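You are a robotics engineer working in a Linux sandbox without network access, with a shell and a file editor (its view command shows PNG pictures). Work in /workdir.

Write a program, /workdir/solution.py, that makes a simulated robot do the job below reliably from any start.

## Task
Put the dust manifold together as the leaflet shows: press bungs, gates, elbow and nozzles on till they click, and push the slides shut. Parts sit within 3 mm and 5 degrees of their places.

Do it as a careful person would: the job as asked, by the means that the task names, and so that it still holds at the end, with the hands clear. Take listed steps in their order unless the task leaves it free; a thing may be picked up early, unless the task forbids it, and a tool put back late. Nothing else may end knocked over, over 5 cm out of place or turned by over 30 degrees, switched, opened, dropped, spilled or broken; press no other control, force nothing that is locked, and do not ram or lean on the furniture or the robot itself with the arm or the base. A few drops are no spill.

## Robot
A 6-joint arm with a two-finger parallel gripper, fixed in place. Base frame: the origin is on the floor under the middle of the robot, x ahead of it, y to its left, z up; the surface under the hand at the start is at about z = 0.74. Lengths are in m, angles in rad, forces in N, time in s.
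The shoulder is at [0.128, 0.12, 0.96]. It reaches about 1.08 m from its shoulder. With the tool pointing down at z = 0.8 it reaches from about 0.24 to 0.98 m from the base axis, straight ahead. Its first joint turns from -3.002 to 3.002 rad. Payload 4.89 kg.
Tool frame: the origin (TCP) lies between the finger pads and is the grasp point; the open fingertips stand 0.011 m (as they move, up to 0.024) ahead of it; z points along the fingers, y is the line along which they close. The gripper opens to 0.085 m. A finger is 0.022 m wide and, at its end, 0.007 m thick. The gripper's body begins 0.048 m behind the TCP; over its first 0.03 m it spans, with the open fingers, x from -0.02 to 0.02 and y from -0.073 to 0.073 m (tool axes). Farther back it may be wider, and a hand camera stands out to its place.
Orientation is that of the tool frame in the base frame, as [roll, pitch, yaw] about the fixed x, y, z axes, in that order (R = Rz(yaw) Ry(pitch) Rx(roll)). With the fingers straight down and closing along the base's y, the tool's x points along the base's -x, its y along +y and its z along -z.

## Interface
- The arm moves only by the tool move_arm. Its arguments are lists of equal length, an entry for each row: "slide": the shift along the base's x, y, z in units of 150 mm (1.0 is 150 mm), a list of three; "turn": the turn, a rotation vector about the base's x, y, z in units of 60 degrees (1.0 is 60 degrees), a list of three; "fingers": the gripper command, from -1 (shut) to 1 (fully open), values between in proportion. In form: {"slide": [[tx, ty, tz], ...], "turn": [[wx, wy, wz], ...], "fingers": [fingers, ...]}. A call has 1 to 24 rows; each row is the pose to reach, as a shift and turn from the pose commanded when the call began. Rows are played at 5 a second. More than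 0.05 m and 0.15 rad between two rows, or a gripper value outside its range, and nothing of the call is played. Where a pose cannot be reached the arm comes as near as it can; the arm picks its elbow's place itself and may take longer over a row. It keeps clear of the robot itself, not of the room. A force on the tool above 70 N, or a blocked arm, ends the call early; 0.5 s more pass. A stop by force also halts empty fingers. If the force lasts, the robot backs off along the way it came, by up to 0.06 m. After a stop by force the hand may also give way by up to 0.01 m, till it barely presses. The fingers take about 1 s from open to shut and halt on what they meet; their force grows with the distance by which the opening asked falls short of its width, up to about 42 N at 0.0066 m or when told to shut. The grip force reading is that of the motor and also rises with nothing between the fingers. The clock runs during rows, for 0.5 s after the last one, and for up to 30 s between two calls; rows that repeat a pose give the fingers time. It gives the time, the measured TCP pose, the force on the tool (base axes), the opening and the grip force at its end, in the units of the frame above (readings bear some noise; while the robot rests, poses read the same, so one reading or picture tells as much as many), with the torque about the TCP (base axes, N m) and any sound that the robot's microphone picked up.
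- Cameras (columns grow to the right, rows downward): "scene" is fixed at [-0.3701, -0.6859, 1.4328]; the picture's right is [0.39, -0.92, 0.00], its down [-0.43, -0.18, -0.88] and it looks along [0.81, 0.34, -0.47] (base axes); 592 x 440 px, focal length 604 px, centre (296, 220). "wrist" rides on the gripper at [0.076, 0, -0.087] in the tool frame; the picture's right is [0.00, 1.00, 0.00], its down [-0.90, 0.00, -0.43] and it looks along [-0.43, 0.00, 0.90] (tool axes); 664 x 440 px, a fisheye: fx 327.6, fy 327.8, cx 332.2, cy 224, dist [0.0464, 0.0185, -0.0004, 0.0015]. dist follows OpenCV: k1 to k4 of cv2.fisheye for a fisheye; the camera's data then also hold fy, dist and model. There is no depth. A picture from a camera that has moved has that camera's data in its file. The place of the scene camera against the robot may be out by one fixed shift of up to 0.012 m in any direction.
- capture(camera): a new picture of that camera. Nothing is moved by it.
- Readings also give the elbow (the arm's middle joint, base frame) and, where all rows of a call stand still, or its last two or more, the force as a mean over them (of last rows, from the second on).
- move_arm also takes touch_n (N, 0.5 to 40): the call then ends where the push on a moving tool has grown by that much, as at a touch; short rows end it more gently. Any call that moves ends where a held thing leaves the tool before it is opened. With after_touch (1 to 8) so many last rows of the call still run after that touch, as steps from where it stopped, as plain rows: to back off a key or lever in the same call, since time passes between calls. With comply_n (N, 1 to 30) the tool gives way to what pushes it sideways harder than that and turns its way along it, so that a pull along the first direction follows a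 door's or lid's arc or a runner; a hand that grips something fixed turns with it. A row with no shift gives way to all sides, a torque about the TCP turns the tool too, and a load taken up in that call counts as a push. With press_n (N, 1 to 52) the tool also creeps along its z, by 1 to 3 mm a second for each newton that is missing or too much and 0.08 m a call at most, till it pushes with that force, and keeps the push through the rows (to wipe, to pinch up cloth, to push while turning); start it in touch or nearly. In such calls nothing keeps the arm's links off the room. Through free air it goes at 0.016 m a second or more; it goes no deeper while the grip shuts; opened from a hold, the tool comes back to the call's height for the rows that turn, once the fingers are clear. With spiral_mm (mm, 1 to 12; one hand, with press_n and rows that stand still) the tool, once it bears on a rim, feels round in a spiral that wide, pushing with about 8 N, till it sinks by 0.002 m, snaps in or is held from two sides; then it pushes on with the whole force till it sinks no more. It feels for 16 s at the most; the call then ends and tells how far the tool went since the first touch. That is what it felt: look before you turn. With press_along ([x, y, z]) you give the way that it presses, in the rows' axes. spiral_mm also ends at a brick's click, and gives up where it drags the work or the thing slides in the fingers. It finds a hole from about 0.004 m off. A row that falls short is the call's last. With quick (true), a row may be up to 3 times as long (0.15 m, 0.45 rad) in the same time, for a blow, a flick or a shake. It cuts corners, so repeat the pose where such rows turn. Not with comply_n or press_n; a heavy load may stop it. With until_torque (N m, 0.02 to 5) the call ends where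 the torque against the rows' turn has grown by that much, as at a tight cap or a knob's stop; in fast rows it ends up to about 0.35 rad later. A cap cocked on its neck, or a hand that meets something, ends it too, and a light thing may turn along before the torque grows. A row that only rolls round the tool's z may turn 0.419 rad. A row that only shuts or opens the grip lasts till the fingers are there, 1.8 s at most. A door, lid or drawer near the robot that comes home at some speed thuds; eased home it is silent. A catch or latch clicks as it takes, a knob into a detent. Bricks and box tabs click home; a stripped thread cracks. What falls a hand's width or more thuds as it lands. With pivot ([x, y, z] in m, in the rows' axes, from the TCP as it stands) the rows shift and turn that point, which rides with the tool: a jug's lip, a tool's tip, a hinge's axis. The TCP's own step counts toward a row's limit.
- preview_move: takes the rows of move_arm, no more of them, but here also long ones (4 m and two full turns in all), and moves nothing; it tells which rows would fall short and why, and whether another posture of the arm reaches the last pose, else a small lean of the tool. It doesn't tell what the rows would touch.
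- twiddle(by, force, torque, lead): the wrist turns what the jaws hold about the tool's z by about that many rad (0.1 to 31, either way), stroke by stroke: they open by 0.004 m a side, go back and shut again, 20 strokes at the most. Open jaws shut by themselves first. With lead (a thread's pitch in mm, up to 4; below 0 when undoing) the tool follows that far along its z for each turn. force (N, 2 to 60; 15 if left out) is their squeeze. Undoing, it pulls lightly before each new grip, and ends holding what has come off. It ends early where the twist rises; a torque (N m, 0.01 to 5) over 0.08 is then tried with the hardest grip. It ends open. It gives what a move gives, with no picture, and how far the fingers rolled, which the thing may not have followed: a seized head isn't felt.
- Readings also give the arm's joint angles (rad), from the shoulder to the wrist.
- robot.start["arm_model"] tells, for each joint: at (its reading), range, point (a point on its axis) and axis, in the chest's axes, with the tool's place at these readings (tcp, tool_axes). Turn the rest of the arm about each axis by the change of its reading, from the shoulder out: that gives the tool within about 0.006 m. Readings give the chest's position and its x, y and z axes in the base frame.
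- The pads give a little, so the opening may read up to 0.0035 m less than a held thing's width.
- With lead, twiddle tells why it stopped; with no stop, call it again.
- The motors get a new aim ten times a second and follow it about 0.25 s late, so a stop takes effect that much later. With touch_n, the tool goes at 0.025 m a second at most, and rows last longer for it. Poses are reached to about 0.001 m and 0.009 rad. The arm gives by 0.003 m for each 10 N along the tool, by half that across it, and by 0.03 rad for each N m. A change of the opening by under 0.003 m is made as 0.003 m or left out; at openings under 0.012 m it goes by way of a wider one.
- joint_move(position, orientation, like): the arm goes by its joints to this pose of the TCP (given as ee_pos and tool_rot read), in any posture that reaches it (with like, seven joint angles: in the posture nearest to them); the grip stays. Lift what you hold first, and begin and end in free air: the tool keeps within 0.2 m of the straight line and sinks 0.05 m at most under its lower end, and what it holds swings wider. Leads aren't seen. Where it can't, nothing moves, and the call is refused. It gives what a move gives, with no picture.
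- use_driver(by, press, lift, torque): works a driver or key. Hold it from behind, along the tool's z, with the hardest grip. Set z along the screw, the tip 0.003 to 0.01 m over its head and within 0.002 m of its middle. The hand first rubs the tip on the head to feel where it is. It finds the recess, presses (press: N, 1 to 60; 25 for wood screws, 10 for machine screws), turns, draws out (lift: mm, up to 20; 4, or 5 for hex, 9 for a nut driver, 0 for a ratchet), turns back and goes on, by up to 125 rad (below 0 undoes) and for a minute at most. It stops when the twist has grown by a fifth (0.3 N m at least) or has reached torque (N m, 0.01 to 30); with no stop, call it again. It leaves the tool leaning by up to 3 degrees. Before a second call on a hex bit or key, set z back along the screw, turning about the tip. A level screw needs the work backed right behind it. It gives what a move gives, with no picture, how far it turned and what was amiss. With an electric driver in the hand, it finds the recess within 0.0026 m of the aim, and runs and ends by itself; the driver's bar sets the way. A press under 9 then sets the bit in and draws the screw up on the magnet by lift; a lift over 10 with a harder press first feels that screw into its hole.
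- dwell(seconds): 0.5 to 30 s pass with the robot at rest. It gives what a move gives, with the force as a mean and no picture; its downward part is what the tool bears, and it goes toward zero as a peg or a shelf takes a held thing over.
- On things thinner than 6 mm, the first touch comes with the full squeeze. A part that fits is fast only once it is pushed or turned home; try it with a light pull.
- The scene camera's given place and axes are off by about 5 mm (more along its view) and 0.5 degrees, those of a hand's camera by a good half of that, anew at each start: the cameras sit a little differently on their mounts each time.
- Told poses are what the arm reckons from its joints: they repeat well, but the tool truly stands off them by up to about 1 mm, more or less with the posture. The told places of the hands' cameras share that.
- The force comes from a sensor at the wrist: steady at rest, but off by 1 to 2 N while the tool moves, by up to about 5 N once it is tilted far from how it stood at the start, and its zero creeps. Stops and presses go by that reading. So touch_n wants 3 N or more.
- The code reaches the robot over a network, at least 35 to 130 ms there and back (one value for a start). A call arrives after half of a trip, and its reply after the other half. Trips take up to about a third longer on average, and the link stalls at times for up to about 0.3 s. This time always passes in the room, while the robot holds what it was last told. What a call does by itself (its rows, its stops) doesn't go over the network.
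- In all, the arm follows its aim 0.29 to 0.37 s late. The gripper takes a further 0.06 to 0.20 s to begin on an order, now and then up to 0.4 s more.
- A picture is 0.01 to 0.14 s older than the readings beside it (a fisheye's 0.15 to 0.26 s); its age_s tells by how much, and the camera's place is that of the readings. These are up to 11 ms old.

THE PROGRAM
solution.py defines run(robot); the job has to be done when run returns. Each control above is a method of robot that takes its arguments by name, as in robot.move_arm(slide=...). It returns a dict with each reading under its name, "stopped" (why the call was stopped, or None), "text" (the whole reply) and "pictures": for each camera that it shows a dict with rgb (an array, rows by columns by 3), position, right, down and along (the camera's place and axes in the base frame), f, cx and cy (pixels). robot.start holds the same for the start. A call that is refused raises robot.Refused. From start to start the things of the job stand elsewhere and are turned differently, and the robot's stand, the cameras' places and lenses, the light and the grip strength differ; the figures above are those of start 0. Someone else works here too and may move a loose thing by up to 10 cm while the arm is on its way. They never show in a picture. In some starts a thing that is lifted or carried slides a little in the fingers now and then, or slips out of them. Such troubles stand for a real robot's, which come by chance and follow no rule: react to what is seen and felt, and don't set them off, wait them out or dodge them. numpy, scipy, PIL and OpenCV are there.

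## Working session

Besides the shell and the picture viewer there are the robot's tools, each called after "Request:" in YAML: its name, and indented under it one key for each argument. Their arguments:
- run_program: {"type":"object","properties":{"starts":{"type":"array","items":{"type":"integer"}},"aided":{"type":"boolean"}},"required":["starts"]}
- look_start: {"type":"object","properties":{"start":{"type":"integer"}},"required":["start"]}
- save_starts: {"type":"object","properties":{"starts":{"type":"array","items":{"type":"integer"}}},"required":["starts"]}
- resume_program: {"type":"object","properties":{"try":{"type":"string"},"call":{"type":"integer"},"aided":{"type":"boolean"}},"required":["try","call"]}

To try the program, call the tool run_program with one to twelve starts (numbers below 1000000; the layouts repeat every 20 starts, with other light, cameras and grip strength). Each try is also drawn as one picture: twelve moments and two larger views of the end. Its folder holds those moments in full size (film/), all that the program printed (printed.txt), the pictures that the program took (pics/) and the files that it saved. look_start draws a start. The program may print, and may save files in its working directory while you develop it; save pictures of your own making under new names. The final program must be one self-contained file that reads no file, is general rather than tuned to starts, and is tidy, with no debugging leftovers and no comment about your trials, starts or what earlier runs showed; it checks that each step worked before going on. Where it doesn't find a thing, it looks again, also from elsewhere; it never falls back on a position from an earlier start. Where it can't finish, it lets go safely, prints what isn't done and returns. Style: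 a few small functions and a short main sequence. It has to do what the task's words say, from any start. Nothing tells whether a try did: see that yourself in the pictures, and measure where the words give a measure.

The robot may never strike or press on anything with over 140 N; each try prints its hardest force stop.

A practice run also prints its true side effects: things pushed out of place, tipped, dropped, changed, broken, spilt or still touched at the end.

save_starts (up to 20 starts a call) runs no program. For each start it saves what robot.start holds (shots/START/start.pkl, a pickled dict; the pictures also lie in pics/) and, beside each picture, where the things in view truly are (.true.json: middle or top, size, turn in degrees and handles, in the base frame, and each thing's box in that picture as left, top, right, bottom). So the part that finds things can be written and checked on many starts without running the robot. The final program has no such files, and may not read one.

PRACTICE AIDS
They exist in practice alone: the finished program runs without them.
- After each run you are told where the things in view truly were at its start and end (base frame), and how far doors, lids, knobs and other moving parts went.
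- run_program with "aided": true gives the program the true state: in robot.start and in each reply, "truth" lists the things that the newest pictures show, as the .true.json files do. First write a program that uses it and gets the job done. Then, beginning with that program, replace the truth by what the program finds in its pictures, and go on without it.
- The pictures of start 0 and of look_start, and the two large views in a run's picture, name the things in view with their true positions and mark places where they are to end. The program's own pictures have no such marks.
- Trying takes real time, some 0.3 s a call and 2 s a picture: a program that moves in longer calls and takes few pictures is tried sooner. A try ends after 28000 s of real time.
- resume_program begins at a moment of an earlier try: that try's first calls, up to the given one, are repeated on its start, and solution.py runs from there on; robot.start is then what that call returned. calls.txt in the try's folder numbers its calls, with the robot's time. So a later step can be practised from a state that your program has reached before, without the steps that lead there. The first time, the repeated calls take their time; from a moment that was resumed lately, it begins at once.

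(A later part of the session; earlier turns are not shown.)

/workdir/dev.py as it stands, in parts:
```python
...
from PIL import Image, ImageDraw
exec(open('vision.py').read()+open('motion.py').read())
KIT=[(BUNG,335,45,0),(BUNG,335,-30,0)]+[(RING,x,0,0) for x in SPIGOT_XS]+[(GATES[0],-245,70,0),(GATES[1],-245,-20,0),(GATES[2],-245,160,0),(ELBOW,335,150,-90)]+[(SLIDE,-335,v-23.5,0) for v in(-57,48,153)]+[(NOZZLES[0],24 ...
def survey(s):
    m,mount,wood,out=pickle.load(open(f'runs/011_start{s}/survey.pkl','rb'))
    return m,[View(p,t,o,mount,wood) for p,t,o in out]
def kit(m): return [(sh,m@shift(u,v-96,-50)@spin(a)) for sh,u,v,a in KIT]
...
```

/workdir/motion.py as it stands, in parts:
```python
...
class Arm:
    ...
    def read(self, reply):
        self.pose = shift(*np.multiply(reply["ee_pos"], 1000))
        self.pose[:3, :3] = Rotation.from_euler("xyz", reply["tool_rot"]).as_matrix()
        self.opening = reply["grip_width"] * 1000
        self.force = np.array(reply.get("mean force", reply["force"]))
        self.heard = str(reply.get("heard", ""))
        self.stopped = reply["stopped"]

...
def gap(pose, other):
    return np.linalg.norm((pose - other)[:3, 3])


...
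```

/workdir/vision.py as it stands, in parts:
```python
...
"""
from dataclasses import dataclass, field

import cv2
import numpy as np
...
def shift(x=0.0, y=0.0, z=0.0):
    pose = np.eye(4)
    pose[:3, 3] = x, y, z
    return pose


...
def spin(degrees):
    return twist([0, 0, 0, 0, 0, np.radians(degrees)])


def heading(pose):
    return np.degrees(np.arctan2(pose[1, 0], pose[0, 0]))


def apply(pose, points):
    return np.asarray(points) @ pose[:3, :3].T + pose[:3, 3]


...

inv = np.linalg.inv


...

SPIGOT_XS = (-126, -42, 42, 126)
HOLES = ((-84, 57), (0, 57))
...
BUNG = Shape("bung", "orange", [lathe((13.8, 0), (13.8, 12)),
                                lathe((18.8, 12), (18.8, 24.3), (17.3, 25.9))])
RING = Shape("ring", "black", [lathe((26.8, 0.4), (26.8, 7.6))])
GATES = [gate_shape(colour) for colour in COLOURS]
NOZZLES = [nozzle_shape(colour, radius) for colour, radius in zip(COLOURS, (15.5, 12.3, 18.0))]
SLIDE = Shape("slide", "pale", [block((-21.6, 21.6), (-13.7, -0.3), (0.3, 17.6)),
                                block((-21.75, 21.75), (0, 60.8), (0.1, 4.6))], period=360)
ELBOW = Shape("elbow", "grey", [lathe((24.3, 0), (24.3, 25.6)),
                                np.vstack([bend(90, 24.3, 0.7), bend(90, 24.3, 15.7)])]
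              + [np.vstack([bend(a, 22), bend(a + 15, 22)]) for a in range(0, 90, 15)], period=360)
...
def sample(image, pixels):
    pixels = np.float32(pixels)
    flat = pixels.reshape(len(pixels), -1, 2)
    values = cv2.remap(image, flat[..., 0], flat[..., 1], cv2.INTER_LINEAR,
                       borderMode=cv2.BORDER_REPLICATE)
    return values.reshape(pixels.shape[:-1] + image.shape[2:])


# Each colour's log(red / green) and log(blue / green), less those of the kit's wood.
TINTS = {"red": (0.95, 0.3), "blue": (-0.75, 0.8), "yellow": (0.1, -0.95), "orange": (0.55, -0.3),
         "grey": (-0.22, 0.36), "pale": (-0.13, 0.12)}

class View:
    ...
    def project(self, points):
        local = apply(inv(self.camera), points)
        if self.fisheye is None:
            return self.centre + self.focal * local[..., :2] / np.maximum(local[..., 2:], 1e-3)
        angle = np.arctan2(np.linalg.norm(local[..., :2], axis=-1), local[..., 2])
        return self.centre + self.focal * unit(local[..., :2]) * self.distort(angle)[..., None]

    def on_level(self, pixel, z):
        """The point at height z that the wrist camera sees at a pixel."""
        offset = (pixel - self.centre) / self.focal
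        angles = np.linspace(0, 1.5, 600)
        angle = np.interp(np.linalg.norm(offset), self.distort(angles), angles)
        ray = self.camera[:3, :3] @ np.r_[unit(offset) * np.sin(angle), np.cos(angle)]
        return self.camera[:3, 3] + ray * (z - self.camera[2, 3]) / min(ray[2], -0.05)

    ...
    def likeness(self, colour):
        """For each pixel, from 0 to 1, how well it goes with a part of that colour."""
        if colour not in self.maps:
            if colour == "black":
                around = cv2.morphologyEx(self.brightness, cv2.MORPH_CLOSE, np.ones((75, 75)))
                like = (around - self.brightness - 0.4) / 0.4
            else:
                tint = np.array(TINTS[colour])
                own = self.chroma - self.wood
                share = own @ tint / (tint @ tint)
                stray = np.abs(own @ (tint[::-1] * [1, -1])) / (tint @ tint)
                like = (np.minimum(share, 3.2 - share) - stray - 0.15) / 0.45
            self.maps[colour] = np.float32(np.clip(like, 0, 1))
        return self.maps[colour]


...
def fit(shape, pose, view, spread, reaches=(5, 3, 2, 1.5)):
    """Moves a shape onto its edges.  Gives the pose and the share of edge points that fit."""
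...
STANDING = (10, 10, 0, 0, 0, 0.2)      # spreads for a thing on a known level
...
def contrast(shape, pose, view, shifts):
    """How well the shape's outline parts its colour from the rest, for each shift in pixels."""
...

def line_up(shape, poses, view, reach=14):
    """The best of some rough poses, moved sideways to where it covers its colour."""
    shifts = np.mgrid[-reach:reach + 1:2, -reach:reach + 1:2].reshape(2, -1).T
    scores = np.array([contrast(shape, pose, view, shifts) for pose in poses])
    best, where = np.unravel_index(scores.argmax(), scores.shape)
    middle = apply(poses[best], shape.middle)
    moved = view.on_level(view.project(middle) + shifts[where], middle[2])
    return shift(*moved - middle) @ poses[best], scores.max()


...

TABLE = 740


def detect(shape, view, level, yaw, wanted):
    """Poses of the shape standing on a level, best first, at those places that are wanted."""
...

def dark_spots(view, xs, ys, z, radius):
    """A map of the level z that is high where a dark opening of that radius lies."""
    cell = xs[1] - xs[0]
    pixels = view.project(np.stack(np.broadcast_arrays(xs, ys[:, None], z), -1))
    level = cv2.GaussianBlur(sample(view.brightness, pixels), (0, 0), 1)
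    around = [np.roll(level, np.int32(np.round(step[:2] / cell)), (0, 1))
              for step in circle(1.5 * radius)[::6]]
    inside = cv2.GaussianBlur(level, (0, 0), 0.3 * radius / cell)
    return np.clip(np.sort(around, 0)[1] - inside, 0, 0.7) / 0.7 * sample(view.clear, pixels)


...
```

View /workdir/v/a.png

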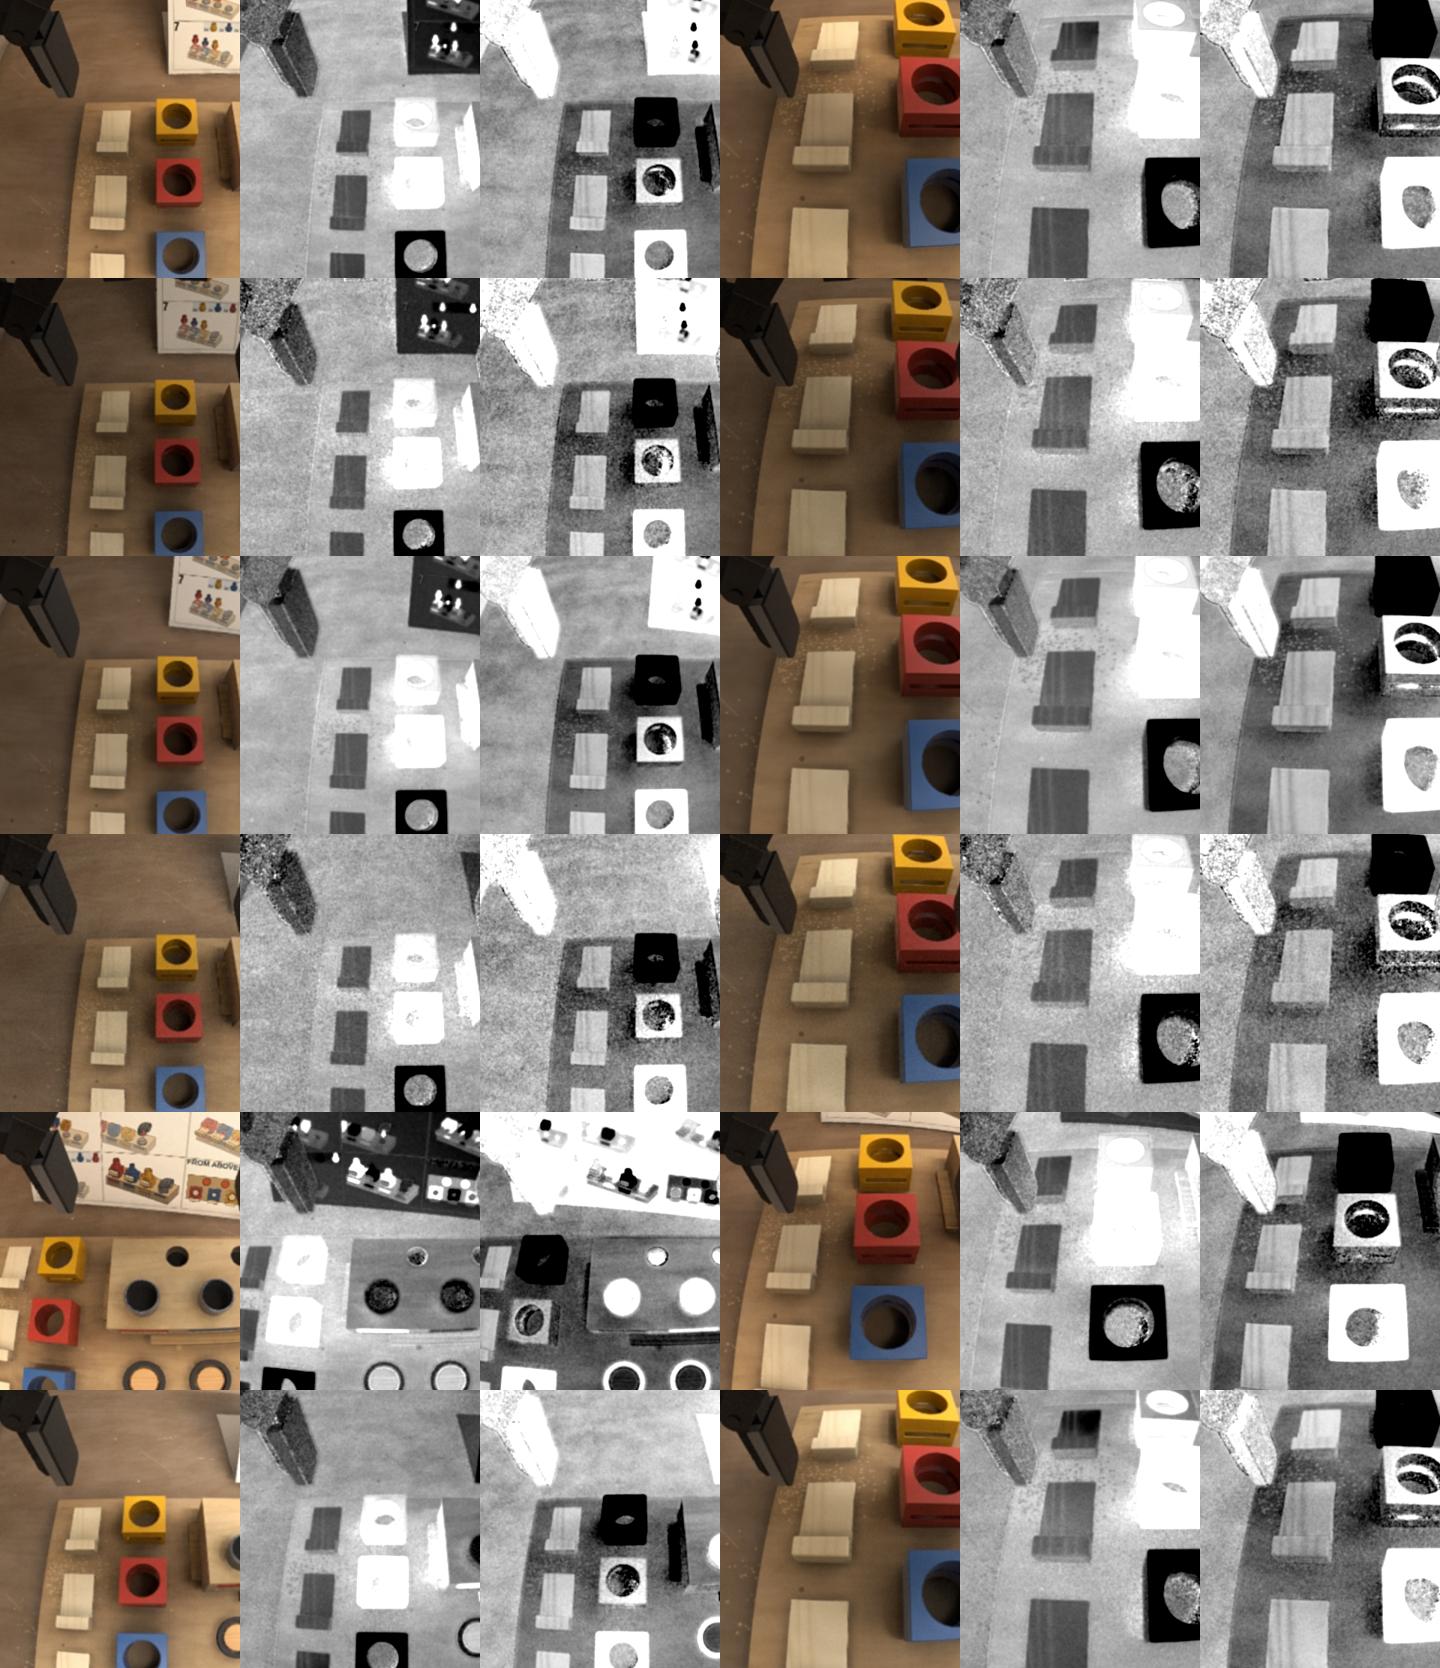

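```bash
cd /workdir; python3 - <<'E'
s=open('vision.py').read()
s=s.replace('''TINTS = {"red": (0.95, 0.3), "blue": (-0.75, 0.8), "yellow": (0.1, -0.95), "orange": (0.55, -0.3),
         "grey": (-0.22, 0.36), "pale": (-0.13, 0.12)}''','''TINTS = {"red": (0.62, 0.1), "blue": (-0.42, 0.58), "yellow": (0.15, -0.55), "orange": (0.4, -0.22),
         "grey": (-0.16, 0.3)}''')
s=s.replace('''            else:
                tint = np.array(TINTS[colour])
                own = self.chroma - self.wood
''','''            elif colour == "pale":
                own = cv2.GaussianBlur(self.chroma, (0, 0), 0.8) - self.wood
                like = np.minimum(0.01 - own[..., 0], 0.2 - own[..., 1]) / 0.05
            else:
                tint = np.array(TINTS[colour])
                own = self.chroma - self.wood
''')
s=s.replace("like = (np.minimum(share, 3.2 - share) - stray - 0.15) / 0.45","like = (np.minimum(share, 1.4) - 1.7 * stray - 0.15) / 0.35")
open('vision.py','w').write(s)
E
cat > t6.py <<'E'
exec(open('dev.py').read())
np.set_printoptions(precision=2,suppress=True,linewidth=200)
res={}
for s in (0,3,7,12,15,18):
    m,vs=survey(s); K=kit(m)
    def wanted(p):
        x,y,_=apply(inv(m),p); return abs(x)<480 and -260<y<160 and np.linalg.norm((p-v.camera[:3,3])[:2])<260
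    for i,v in enumerate(vs):
        for sh in [BUNG,RING,ELBOW,SLIDE]+GATES+NOZZLES:
            t=time.time(); f=detect(sh,v,m[2,3]-50,heading(m),wanted); t=time.time()-t
            true=[p for a,p in K if a is sh]; r=res.setdefault(sh.name,dict(ok=[],bad=[],miss=[],t=[])); r['t'].append(t)
            for a,c,p in f:
                q=min(true,key=lambda q:gap(p,q)); e=gap(p,q)
                da=(heading(p)-heading(q)+sh.period/2)%sh.period-sh.period/2 if sh.period else 0
                if e<5: r['ok'].append((a,c,e,abs(da)))
                elif a>.4: r['bad'].append((s,i,round(float(a),2),round(float(c),2),apply(inv(m),p[:3,3])[:2].round().tolist()))
            for q in true:
                px=v.project(apply(q,np.vstack(sh.solids)))
                if wanted(q[:3,3]) and sample(v.clear,px).mean()>.9 and not any(gap(p,q)<5 for a,c,p in f): r['miss'].append((s,i))
for k,r in res.items():
    print(k,len(r['ok']),*np.percentile(r['ok'],[0,10,50,90,100],axis=0).T,'t',round(max(r['t']),2)); print('   bad',len(r['bad']),sorted(r['bad'],key=lambda b:-b[2])[:5],'miss',r['miss'])
E
python3 t6.py
```

```text
bung 29 [0.5  0.55 0.92 0.98 1.  ] [0.49 0.53 0.97 1.   1.  ] [0.17 0.34 0.6  1.1  1.23] [0. 0. 0. 0. 0.] t 0.11
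   bad 7 [(18, 0, 0.54, 0.46, [-244.0, -22.0]), (15, 7, 0.53, 0.4, [-245.0, -12.0]), (0, 0, 0.5, 0.46, [-240.0, -21.0]), (7, 0, 0.5, 0.4, [-241.0, -21.0]), (12, 0, 0.5, 0.35, [-241.0, -20.0])] miss [(7, 3)]
ring 91 [0.38 1.   1.   1.   1.  ] [0.4  0.92 0.98 1.   1.  ] [0.08 0.19 0.52 1.19 2.92] [0. 0. 0. 0. 0.] t 0.34
   bad 99 [(12, 5, 0.72, 0.62, [-69.0, 78.0]), (18, 1, 0.72, 0.6, [49.0, 23.0]), (18, 5, 0.71, 0.47, [58.0, 47.0]), (0, 1, 0.7, 0.73, [50.0, 22.0]), (3, 4, 0.69, 0.63, [42.0, 2.0])] miss [(3, 1), (7, 1), (7, 1)]
elbow 18 [0.53 0.8  0.91 0.97 0.99] [0.46 0.59 0.74 0.8  0.81] [0.17 0.32 0.65 0.92 1.89] [ 0.02  0.05  0.47  3.62 10.76] t 3.44
   bad 128 [(12, 4, 0.71, 0.45, [76.0, 2.0]), (12, 3, 0.68, 0.46, [74.0, 31.0]), (18, 4, 0.67, 0.39, [75.0, 1.0]), (3, 3, 0.66, 0.41, [76.0, 29.0]), (15, 0, 0.66, 0.32, [58.0, 8.0])] miss []
slide 48 [0.62 0.8  0.91 0.97 1.  ] [0.5  0.56 0.72 0.92 0.98] [0.09 0.33 1.28 2.19 4.75] [0.01 0.09 0.28 0.61 1.07] t 0.66
   bad 11 [(0, 0, 0.99, 0.81, [-335.0, -129.0]), (0, 5, 0.79, 0.45, [162.0, 22.0]), (18, 5, 0.74, 0.4, [164.0, 23.0]), (15, 0, 0.6, 0.67, [-337.0, -24.0]), (18, 1, 0.6, 0.56, [-21.0, 91.0])] miss [(15, 0)]
red gate 18 [0.92 0.96 0.99 1.   1.  ] [0.82 0.83 0.96 0.98 0.99] [0.11 0.33 0.67 1.31 1.36] [0.01 0.02 0.12 0.41 0.46] t 0.11
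   bad 4 [(12, 3, 0.49, 0.42, [232.0, 67.0]), (12, 2, 0.48, 0.34, [232.0, 66.0]), (18, 3, 0.45, 0.44, [234.0, 69.0]), (0, 2, 0.43, 0.35, [232.0, 67.0])] miss [(0, 7), (3, 1), (3, 7), (12, 7)]
blue gate 25 [0.45 0.93 1.   1.   1.  ] [0.5  0.54 0.99 1.   1.  ] [0.24 0.44 0.58 1.32 4.9 ] [0.01 0.02 0.1  0.22 0.81] t 0.22
   bad 0 [] miss [(3, 6), (7, 6), (12, 6)]
yellow gate 15 [0.58 0.8  0.98 1.   1.  ] [0.75 0.89 0.97 1.   1.  ] [0.16 0.37 0.61 3.54 4.81] [0.   0.05 0.29 0.57 0.65] t 0.12
   bad 8 [(12, 6, 0.67, 0.76, [-245.0, 69.0]), (7, 6, 0.6, 0.78, [-245.0, 69.0]), (15, 1, 0.54, 0.39, [252.0, -104.0]), (12, 1, 0.53, 0.43, [253.0, -105.0]), (0, 1, 0.52, 0.41, [253.0, -104.0])] miss []
red nozzle 18 [0.7  0.74 0.79 0.84 0.88] [0.83 0.84 1.   1.   1.  ] [0.17 0.25 0.79 1.18 1.26] [0. 0. 0. 0. 0.] t 0.08
   bad 8 [(7, 0, 0.53, 0.29, [-250.0, -30.0]), (3, 0, 0.52, 0.31, [-249.0, -31.0]), (0, 0, 0.48, 0.31, [-253.0, -31.0]), (3, 1, 0.48, 0.47, [-236.0, -17.0]), (12, 0, 0.48, 0.45, [-252.0, -31.0])] miss []
blue nozzle 24 [0.76 0.8  0.9  0.98 1.  ] [0.93 0.94 1.   1.   1.  ] [0.13 0.33 0.76 0.97 1.12] [0. 0. 0. 0. 0.] t 0.11
   bad 11 [(15, 2, 0.58, 0.29, [344.0, 44.0]), (15, 1, 0.54, 0.33, [-236.0, -122.0]), (3, 2, 0.52, 0.35, [343.0, 43.0]), (12, 2, 0.52, 0.37, [343.0, 43.0]), (18, 1, 0.51, 0.33, [-236.0, -122.0])] miss []
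yellow nozzle 22 [0.65 0.72 0.88 0.97 1.  ] [0.45 0.5  0.98 1.   1.  ] [0.15 0.25 0.76 1.15 1.3 ] [0. 0. 0. 0. 0.] t 0.08
   bad 7 [(15, 0, 0.63, 0.24, [-237.0, 57.0]), (12, 0, 0.6, 0.39, [-238.0, 54.0]), (7, 0, 0.51, 0.36, [-238.0, 56.0]), (0, 0, 0.47, 0.38, [-237.0, 54.0]), (18, 7, 0.46, 0.45, [-236.0, 54.0])] miss []
```

```bash
cd /workdir; python3 - <<'E'
s=open('vision.py').read()
a=s.index('def line_up'); b=s.index('def dark_spots')
s=s[:a]+'''def line_up(shape, poses, view, reach):
    """The best of some rough poses, moved sideways by up to reach mm to cover its colour."""
    middle = apply(poses[0], shape.middle)
    reach = round(reach * view.scale(middle) / 2) * 2
    shifts = np.mgrid[-reach:reach + 1:2, -reach:reach + 1:2].reshape(2, -1).T
    scores = np.array([contrast(shape, pose, view, shifts) for pose in poses])
    best, where = np.unravel_index(scores.argmax(), scores.shape)
    moved = view.on_level(view.project(middle) + shifts[where], middle[2])
    return shift(*moved - middle) @ poses[best]


def locate(shape, pose, view, spread):
    """Fits a part; gives its pose and a score up to 1 for how well outline and colour agree."""
    pose, share = fit(shape, pose, view, spread)
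    return pose, share * contrast(shape, pose, view, np.zeros((1, 2)))[0]


def spots(shape, view):
    """The pixels round which most of the shape's colour lies."""
    size = view.focal[0] * 22 / (view.camera[2, 3] - TABLE - 40)
    blur = cv2.GaussianBlur(view.likeness(shape.colour) * view.clear, (0, 0), size)
    rows, columns = np.nonzero((blur == cv2.dilate(blur, np.ones((15, 15)))) & (blur > 0.1))
    return np.c_[columns, rows]


def detect(shape, view, level, yaw):
    """Scores and poses of the shape, best first.

    level(point) gives the height of the surface there, or None where no part can stand."""
    found, back = [], shift(*-shape.middle)
    for pixel in spots(shape, view):
        z = level(view.on_level(pixel, TABLE + 19 + shape.middle[2]))
        if z is None:
            continue
        place = shift(*view.on_level(pixel, z + shape.middle[2]))
        turns = np.arange(-shape.period / 2, shape.period / 2, 9) if shape.period else [0]
        pose = line_up(shape, [place @ spin(yaw + turn) @ back for turn in turns], view, 18)
        ways = [pose, pose @ inv(back) @ spin(180) @ back][:1 + (shape.period == 360)]
        found.append(max((locate(shape, way, view, STANDING)[::-1] for way in ways), key=first))
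    return sorted(found, key=first, reverse=True)


'''+s[b:]
s=s.replace('''inv = np.linalg.inv
''','''inv, first = np.linalg.inv, itemgetter(0)
''').replace('''from dataclasses import dataclass, field
''','''from dataclasses import dataclass, field
from operator import itemgetter
''').replace('''SPIGOT_XS = (-126''','''TABLE = 740
SPIGOT_XS = (-126''').replace('''    def on_level(self''','''    def scale(self, point):
        """Pixels per mm at a point."""
        return self.focal[0] / np.linalg.norm(point - self.camera[:3, 3])

    def on_level(self''')
open('vision.py','w').write(s)
E
cat > t6.py <<'E'
exec(open('dev.py').read())
np.set_printoptions(precision=2,suppress=True,linewidth=200)
res={}
for s in (0,3,7,12,15,18):
    m,vs=survey(s); K=kit(m)
    def level(p):
        x,y,_=apply(inv(m),p)
        if abs(x)<200 and -45<y<160: return None
        return m[2,3]-50 if abs(x)<480 and -260<y<160 and np.linalg.norm((p-v.camera[:3,3])[:2])<280 else None
    for i,v in enumerate(vs):
        for sh in [BUNG,RING,ELBOW,SLIDE]+GATES+NOZZLES:
            t=time.time(); f=detect(sh,v,level,heading(m)); t=time.time()-t
            true=[p for a,p in K if a is sh]; r=res.setdefault(sh.name,dict(ok=[],bad=[],miss=[],t=[])); r['t'].append(t)
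            for a,p in f:
                q=min(true,key=lambda q:gap(p,q)); e=gap(p,q)
                da=(heading(p)-heading(q)+sh.period/2)%sh.period-sh.period/2 if sh.period else 0
                if e<5: r['ok'].append((a,e,abs(da)))
                elif a>.2: r['bad'].append((s,i,round(float(a),2),apply(inv(m),p[:3,3])[:2].round().tolist()))
            for q in true:
                px=v.project(apply(q,np.vstack(sh.solids)))
                if level(q[:3,3]) and sample(v.clear,px).mean()>.9 and not any(gap(p,q)<5 for a,p in f): r['miss'].append((s,i))
for k,r in res.items():
    print(k,len(r['ok']),*np.percentile(r['ok'],[0,10,50,90,100],axis=0).T,'t',round(max(r['t']),2)); print('   bad',len(r['bad']),sorted(r['bad'],key=lambda b:-b[2])[:5],'miss',r['miss'])
E
python3 t6.py
```

```text
bung 28 [0.24 0.29 0.9  0.96 0.98] [0.18 0.34 0.6  1.12 3.36] [0. 0. 0. 0. 0.] t 0.12
   bad 5 [(18, 0, 0.26, [-244.0, -22.0]), (0, 0, 0.23, [-240.0, -21.0]), (3, 7, 0.21, [-246.0, -25.0]), (7, 0, 0.21, [-241.0, -21.0]), (15, 7, 0.2, [-245.0, -12.0])] miss [(3, 3), (18, 3)]
ring 88 [0.07 0.87 0.98 1.   1.  ] [0.08 0.18 0.52 1.22 3.72] [0. 0. 0. 0. 0.] t 0.32
   bad 9 [(12, 7, 0.34, [-234.0, 90.0]), (3, 7, 0.27, [-233.0, 88.0]), (0, 7, 0.24, [-232.0, 89.0]), (12, 7, 0.24, [-238.0, -25.0]), (0, 3, 0.22, [242.0, 75.0])] miss [(0, 6), (3, 1), (3, 3), (3, 6), (7, 1), (7, 1), (7, 6), (12, 3), (12, 6), (15, 3), (18, 6), (18, 7)]
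elbow 17 [0.44 0.52 0.68 0.73 0.74] [0.17 0.35 0.64 0.85 0.88] [0.02 0.05 0.36 1.12 1.47] t 3.3
   bad 76 [(15, 0, 0.39, [-240.0, -128.0]), (12, 2, 0.35, [245.0, -18.0]), (3, 1, 0.34, [252.0, -15.0]), (15, 1, 0.34, [249.0, -12.0]), (18, 1, 0.34, [251.0, -14.0])] miss [(18, 3)]
slide 44 [0.38 0.47 0.64 0.86 0.92] [0.16 0.39 1.26 2.07 4.74] [0.01 0.03 0.26 0.56 1.21] t 0.77
   bad 2 [(0, 0, 0.58, [-335.0, 88.0]), (12, 7, 0.49, [-335.0, 39.0])] miss [(0, 0), (0, 6), (7, 6), (12, 6), (12, 7)]
red gate 24 [0.63 0.75 0.91 0.98 0.99] [0.11 0.4  0.69 1.28 1.36] [0.   0.02 0.17 0.38 0.46] t 0.15
   bad 1 [(12, 3, 0.2, [232.0, 67.0])] miss []
blue gate 25 [0.44 0.48 0.98 1.   1.  ] [0.24 0.44 0.77 1.5  2.12] [0.   0.02 0.1  0.19 1.16] t 0.29
   bad 1 [(18, 3, 0.23, [297.0, 180.0])] miss []
yellow gate 17 [0.47 0.51 0.95 0.99 0.99] [0.15 0.36 0.62 3.74 4.98] [0.01 0.1  0.28 0.79 1.17] t 0.16
   bad 3 [(12, 6, 0.5, [-245.0, 69.0]), (12, 1, 0.24, [253.0, -106.0]), (15, 1, 0.22, [252.0, -104.0])] miss []
red nozzle 18 [0.65 0.67 0.77 0.82 0.87] [0.17 0.25 0.79 1.18 1.26] [0. 0. 0. 0. 0.] t 0.1
   bad 4 [(12, 1, 0.23, [-236.0, -17.0]), (15, 1, 0.23, [-237.0, -16.0]), (18, 1, 0.23, [-237.0, -17.0]), (3, 1, 0.22, [-236.0, -17.0])] miss []
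blue nozzle 24 [0.76 0.79 0.89 0.97 1.  ] [0.13 0.34 0.76 0.97 1.12] [0. 0. 0. 0. 0.] t 0.19
   bad 1 [(12, 2, 0.21, [344.0, 43.0])] miss []
yellow nozzle 24 [0.22 0.29 0.86 0.95 0.96] [0.15 0.25 0.76 1.13 1.3 ] [0. 0. 0. 0. 0.] t 0.12
   bad 4 [(12, 0, 0.23, [-238.0, 54.0]), (15, 6, 0.22, [-237.0, 53.0]), (12, 6, 0.21, [-235.0, 61.0]), (18, 7, 0.21, [-236.0, 54.0])] miss []
```

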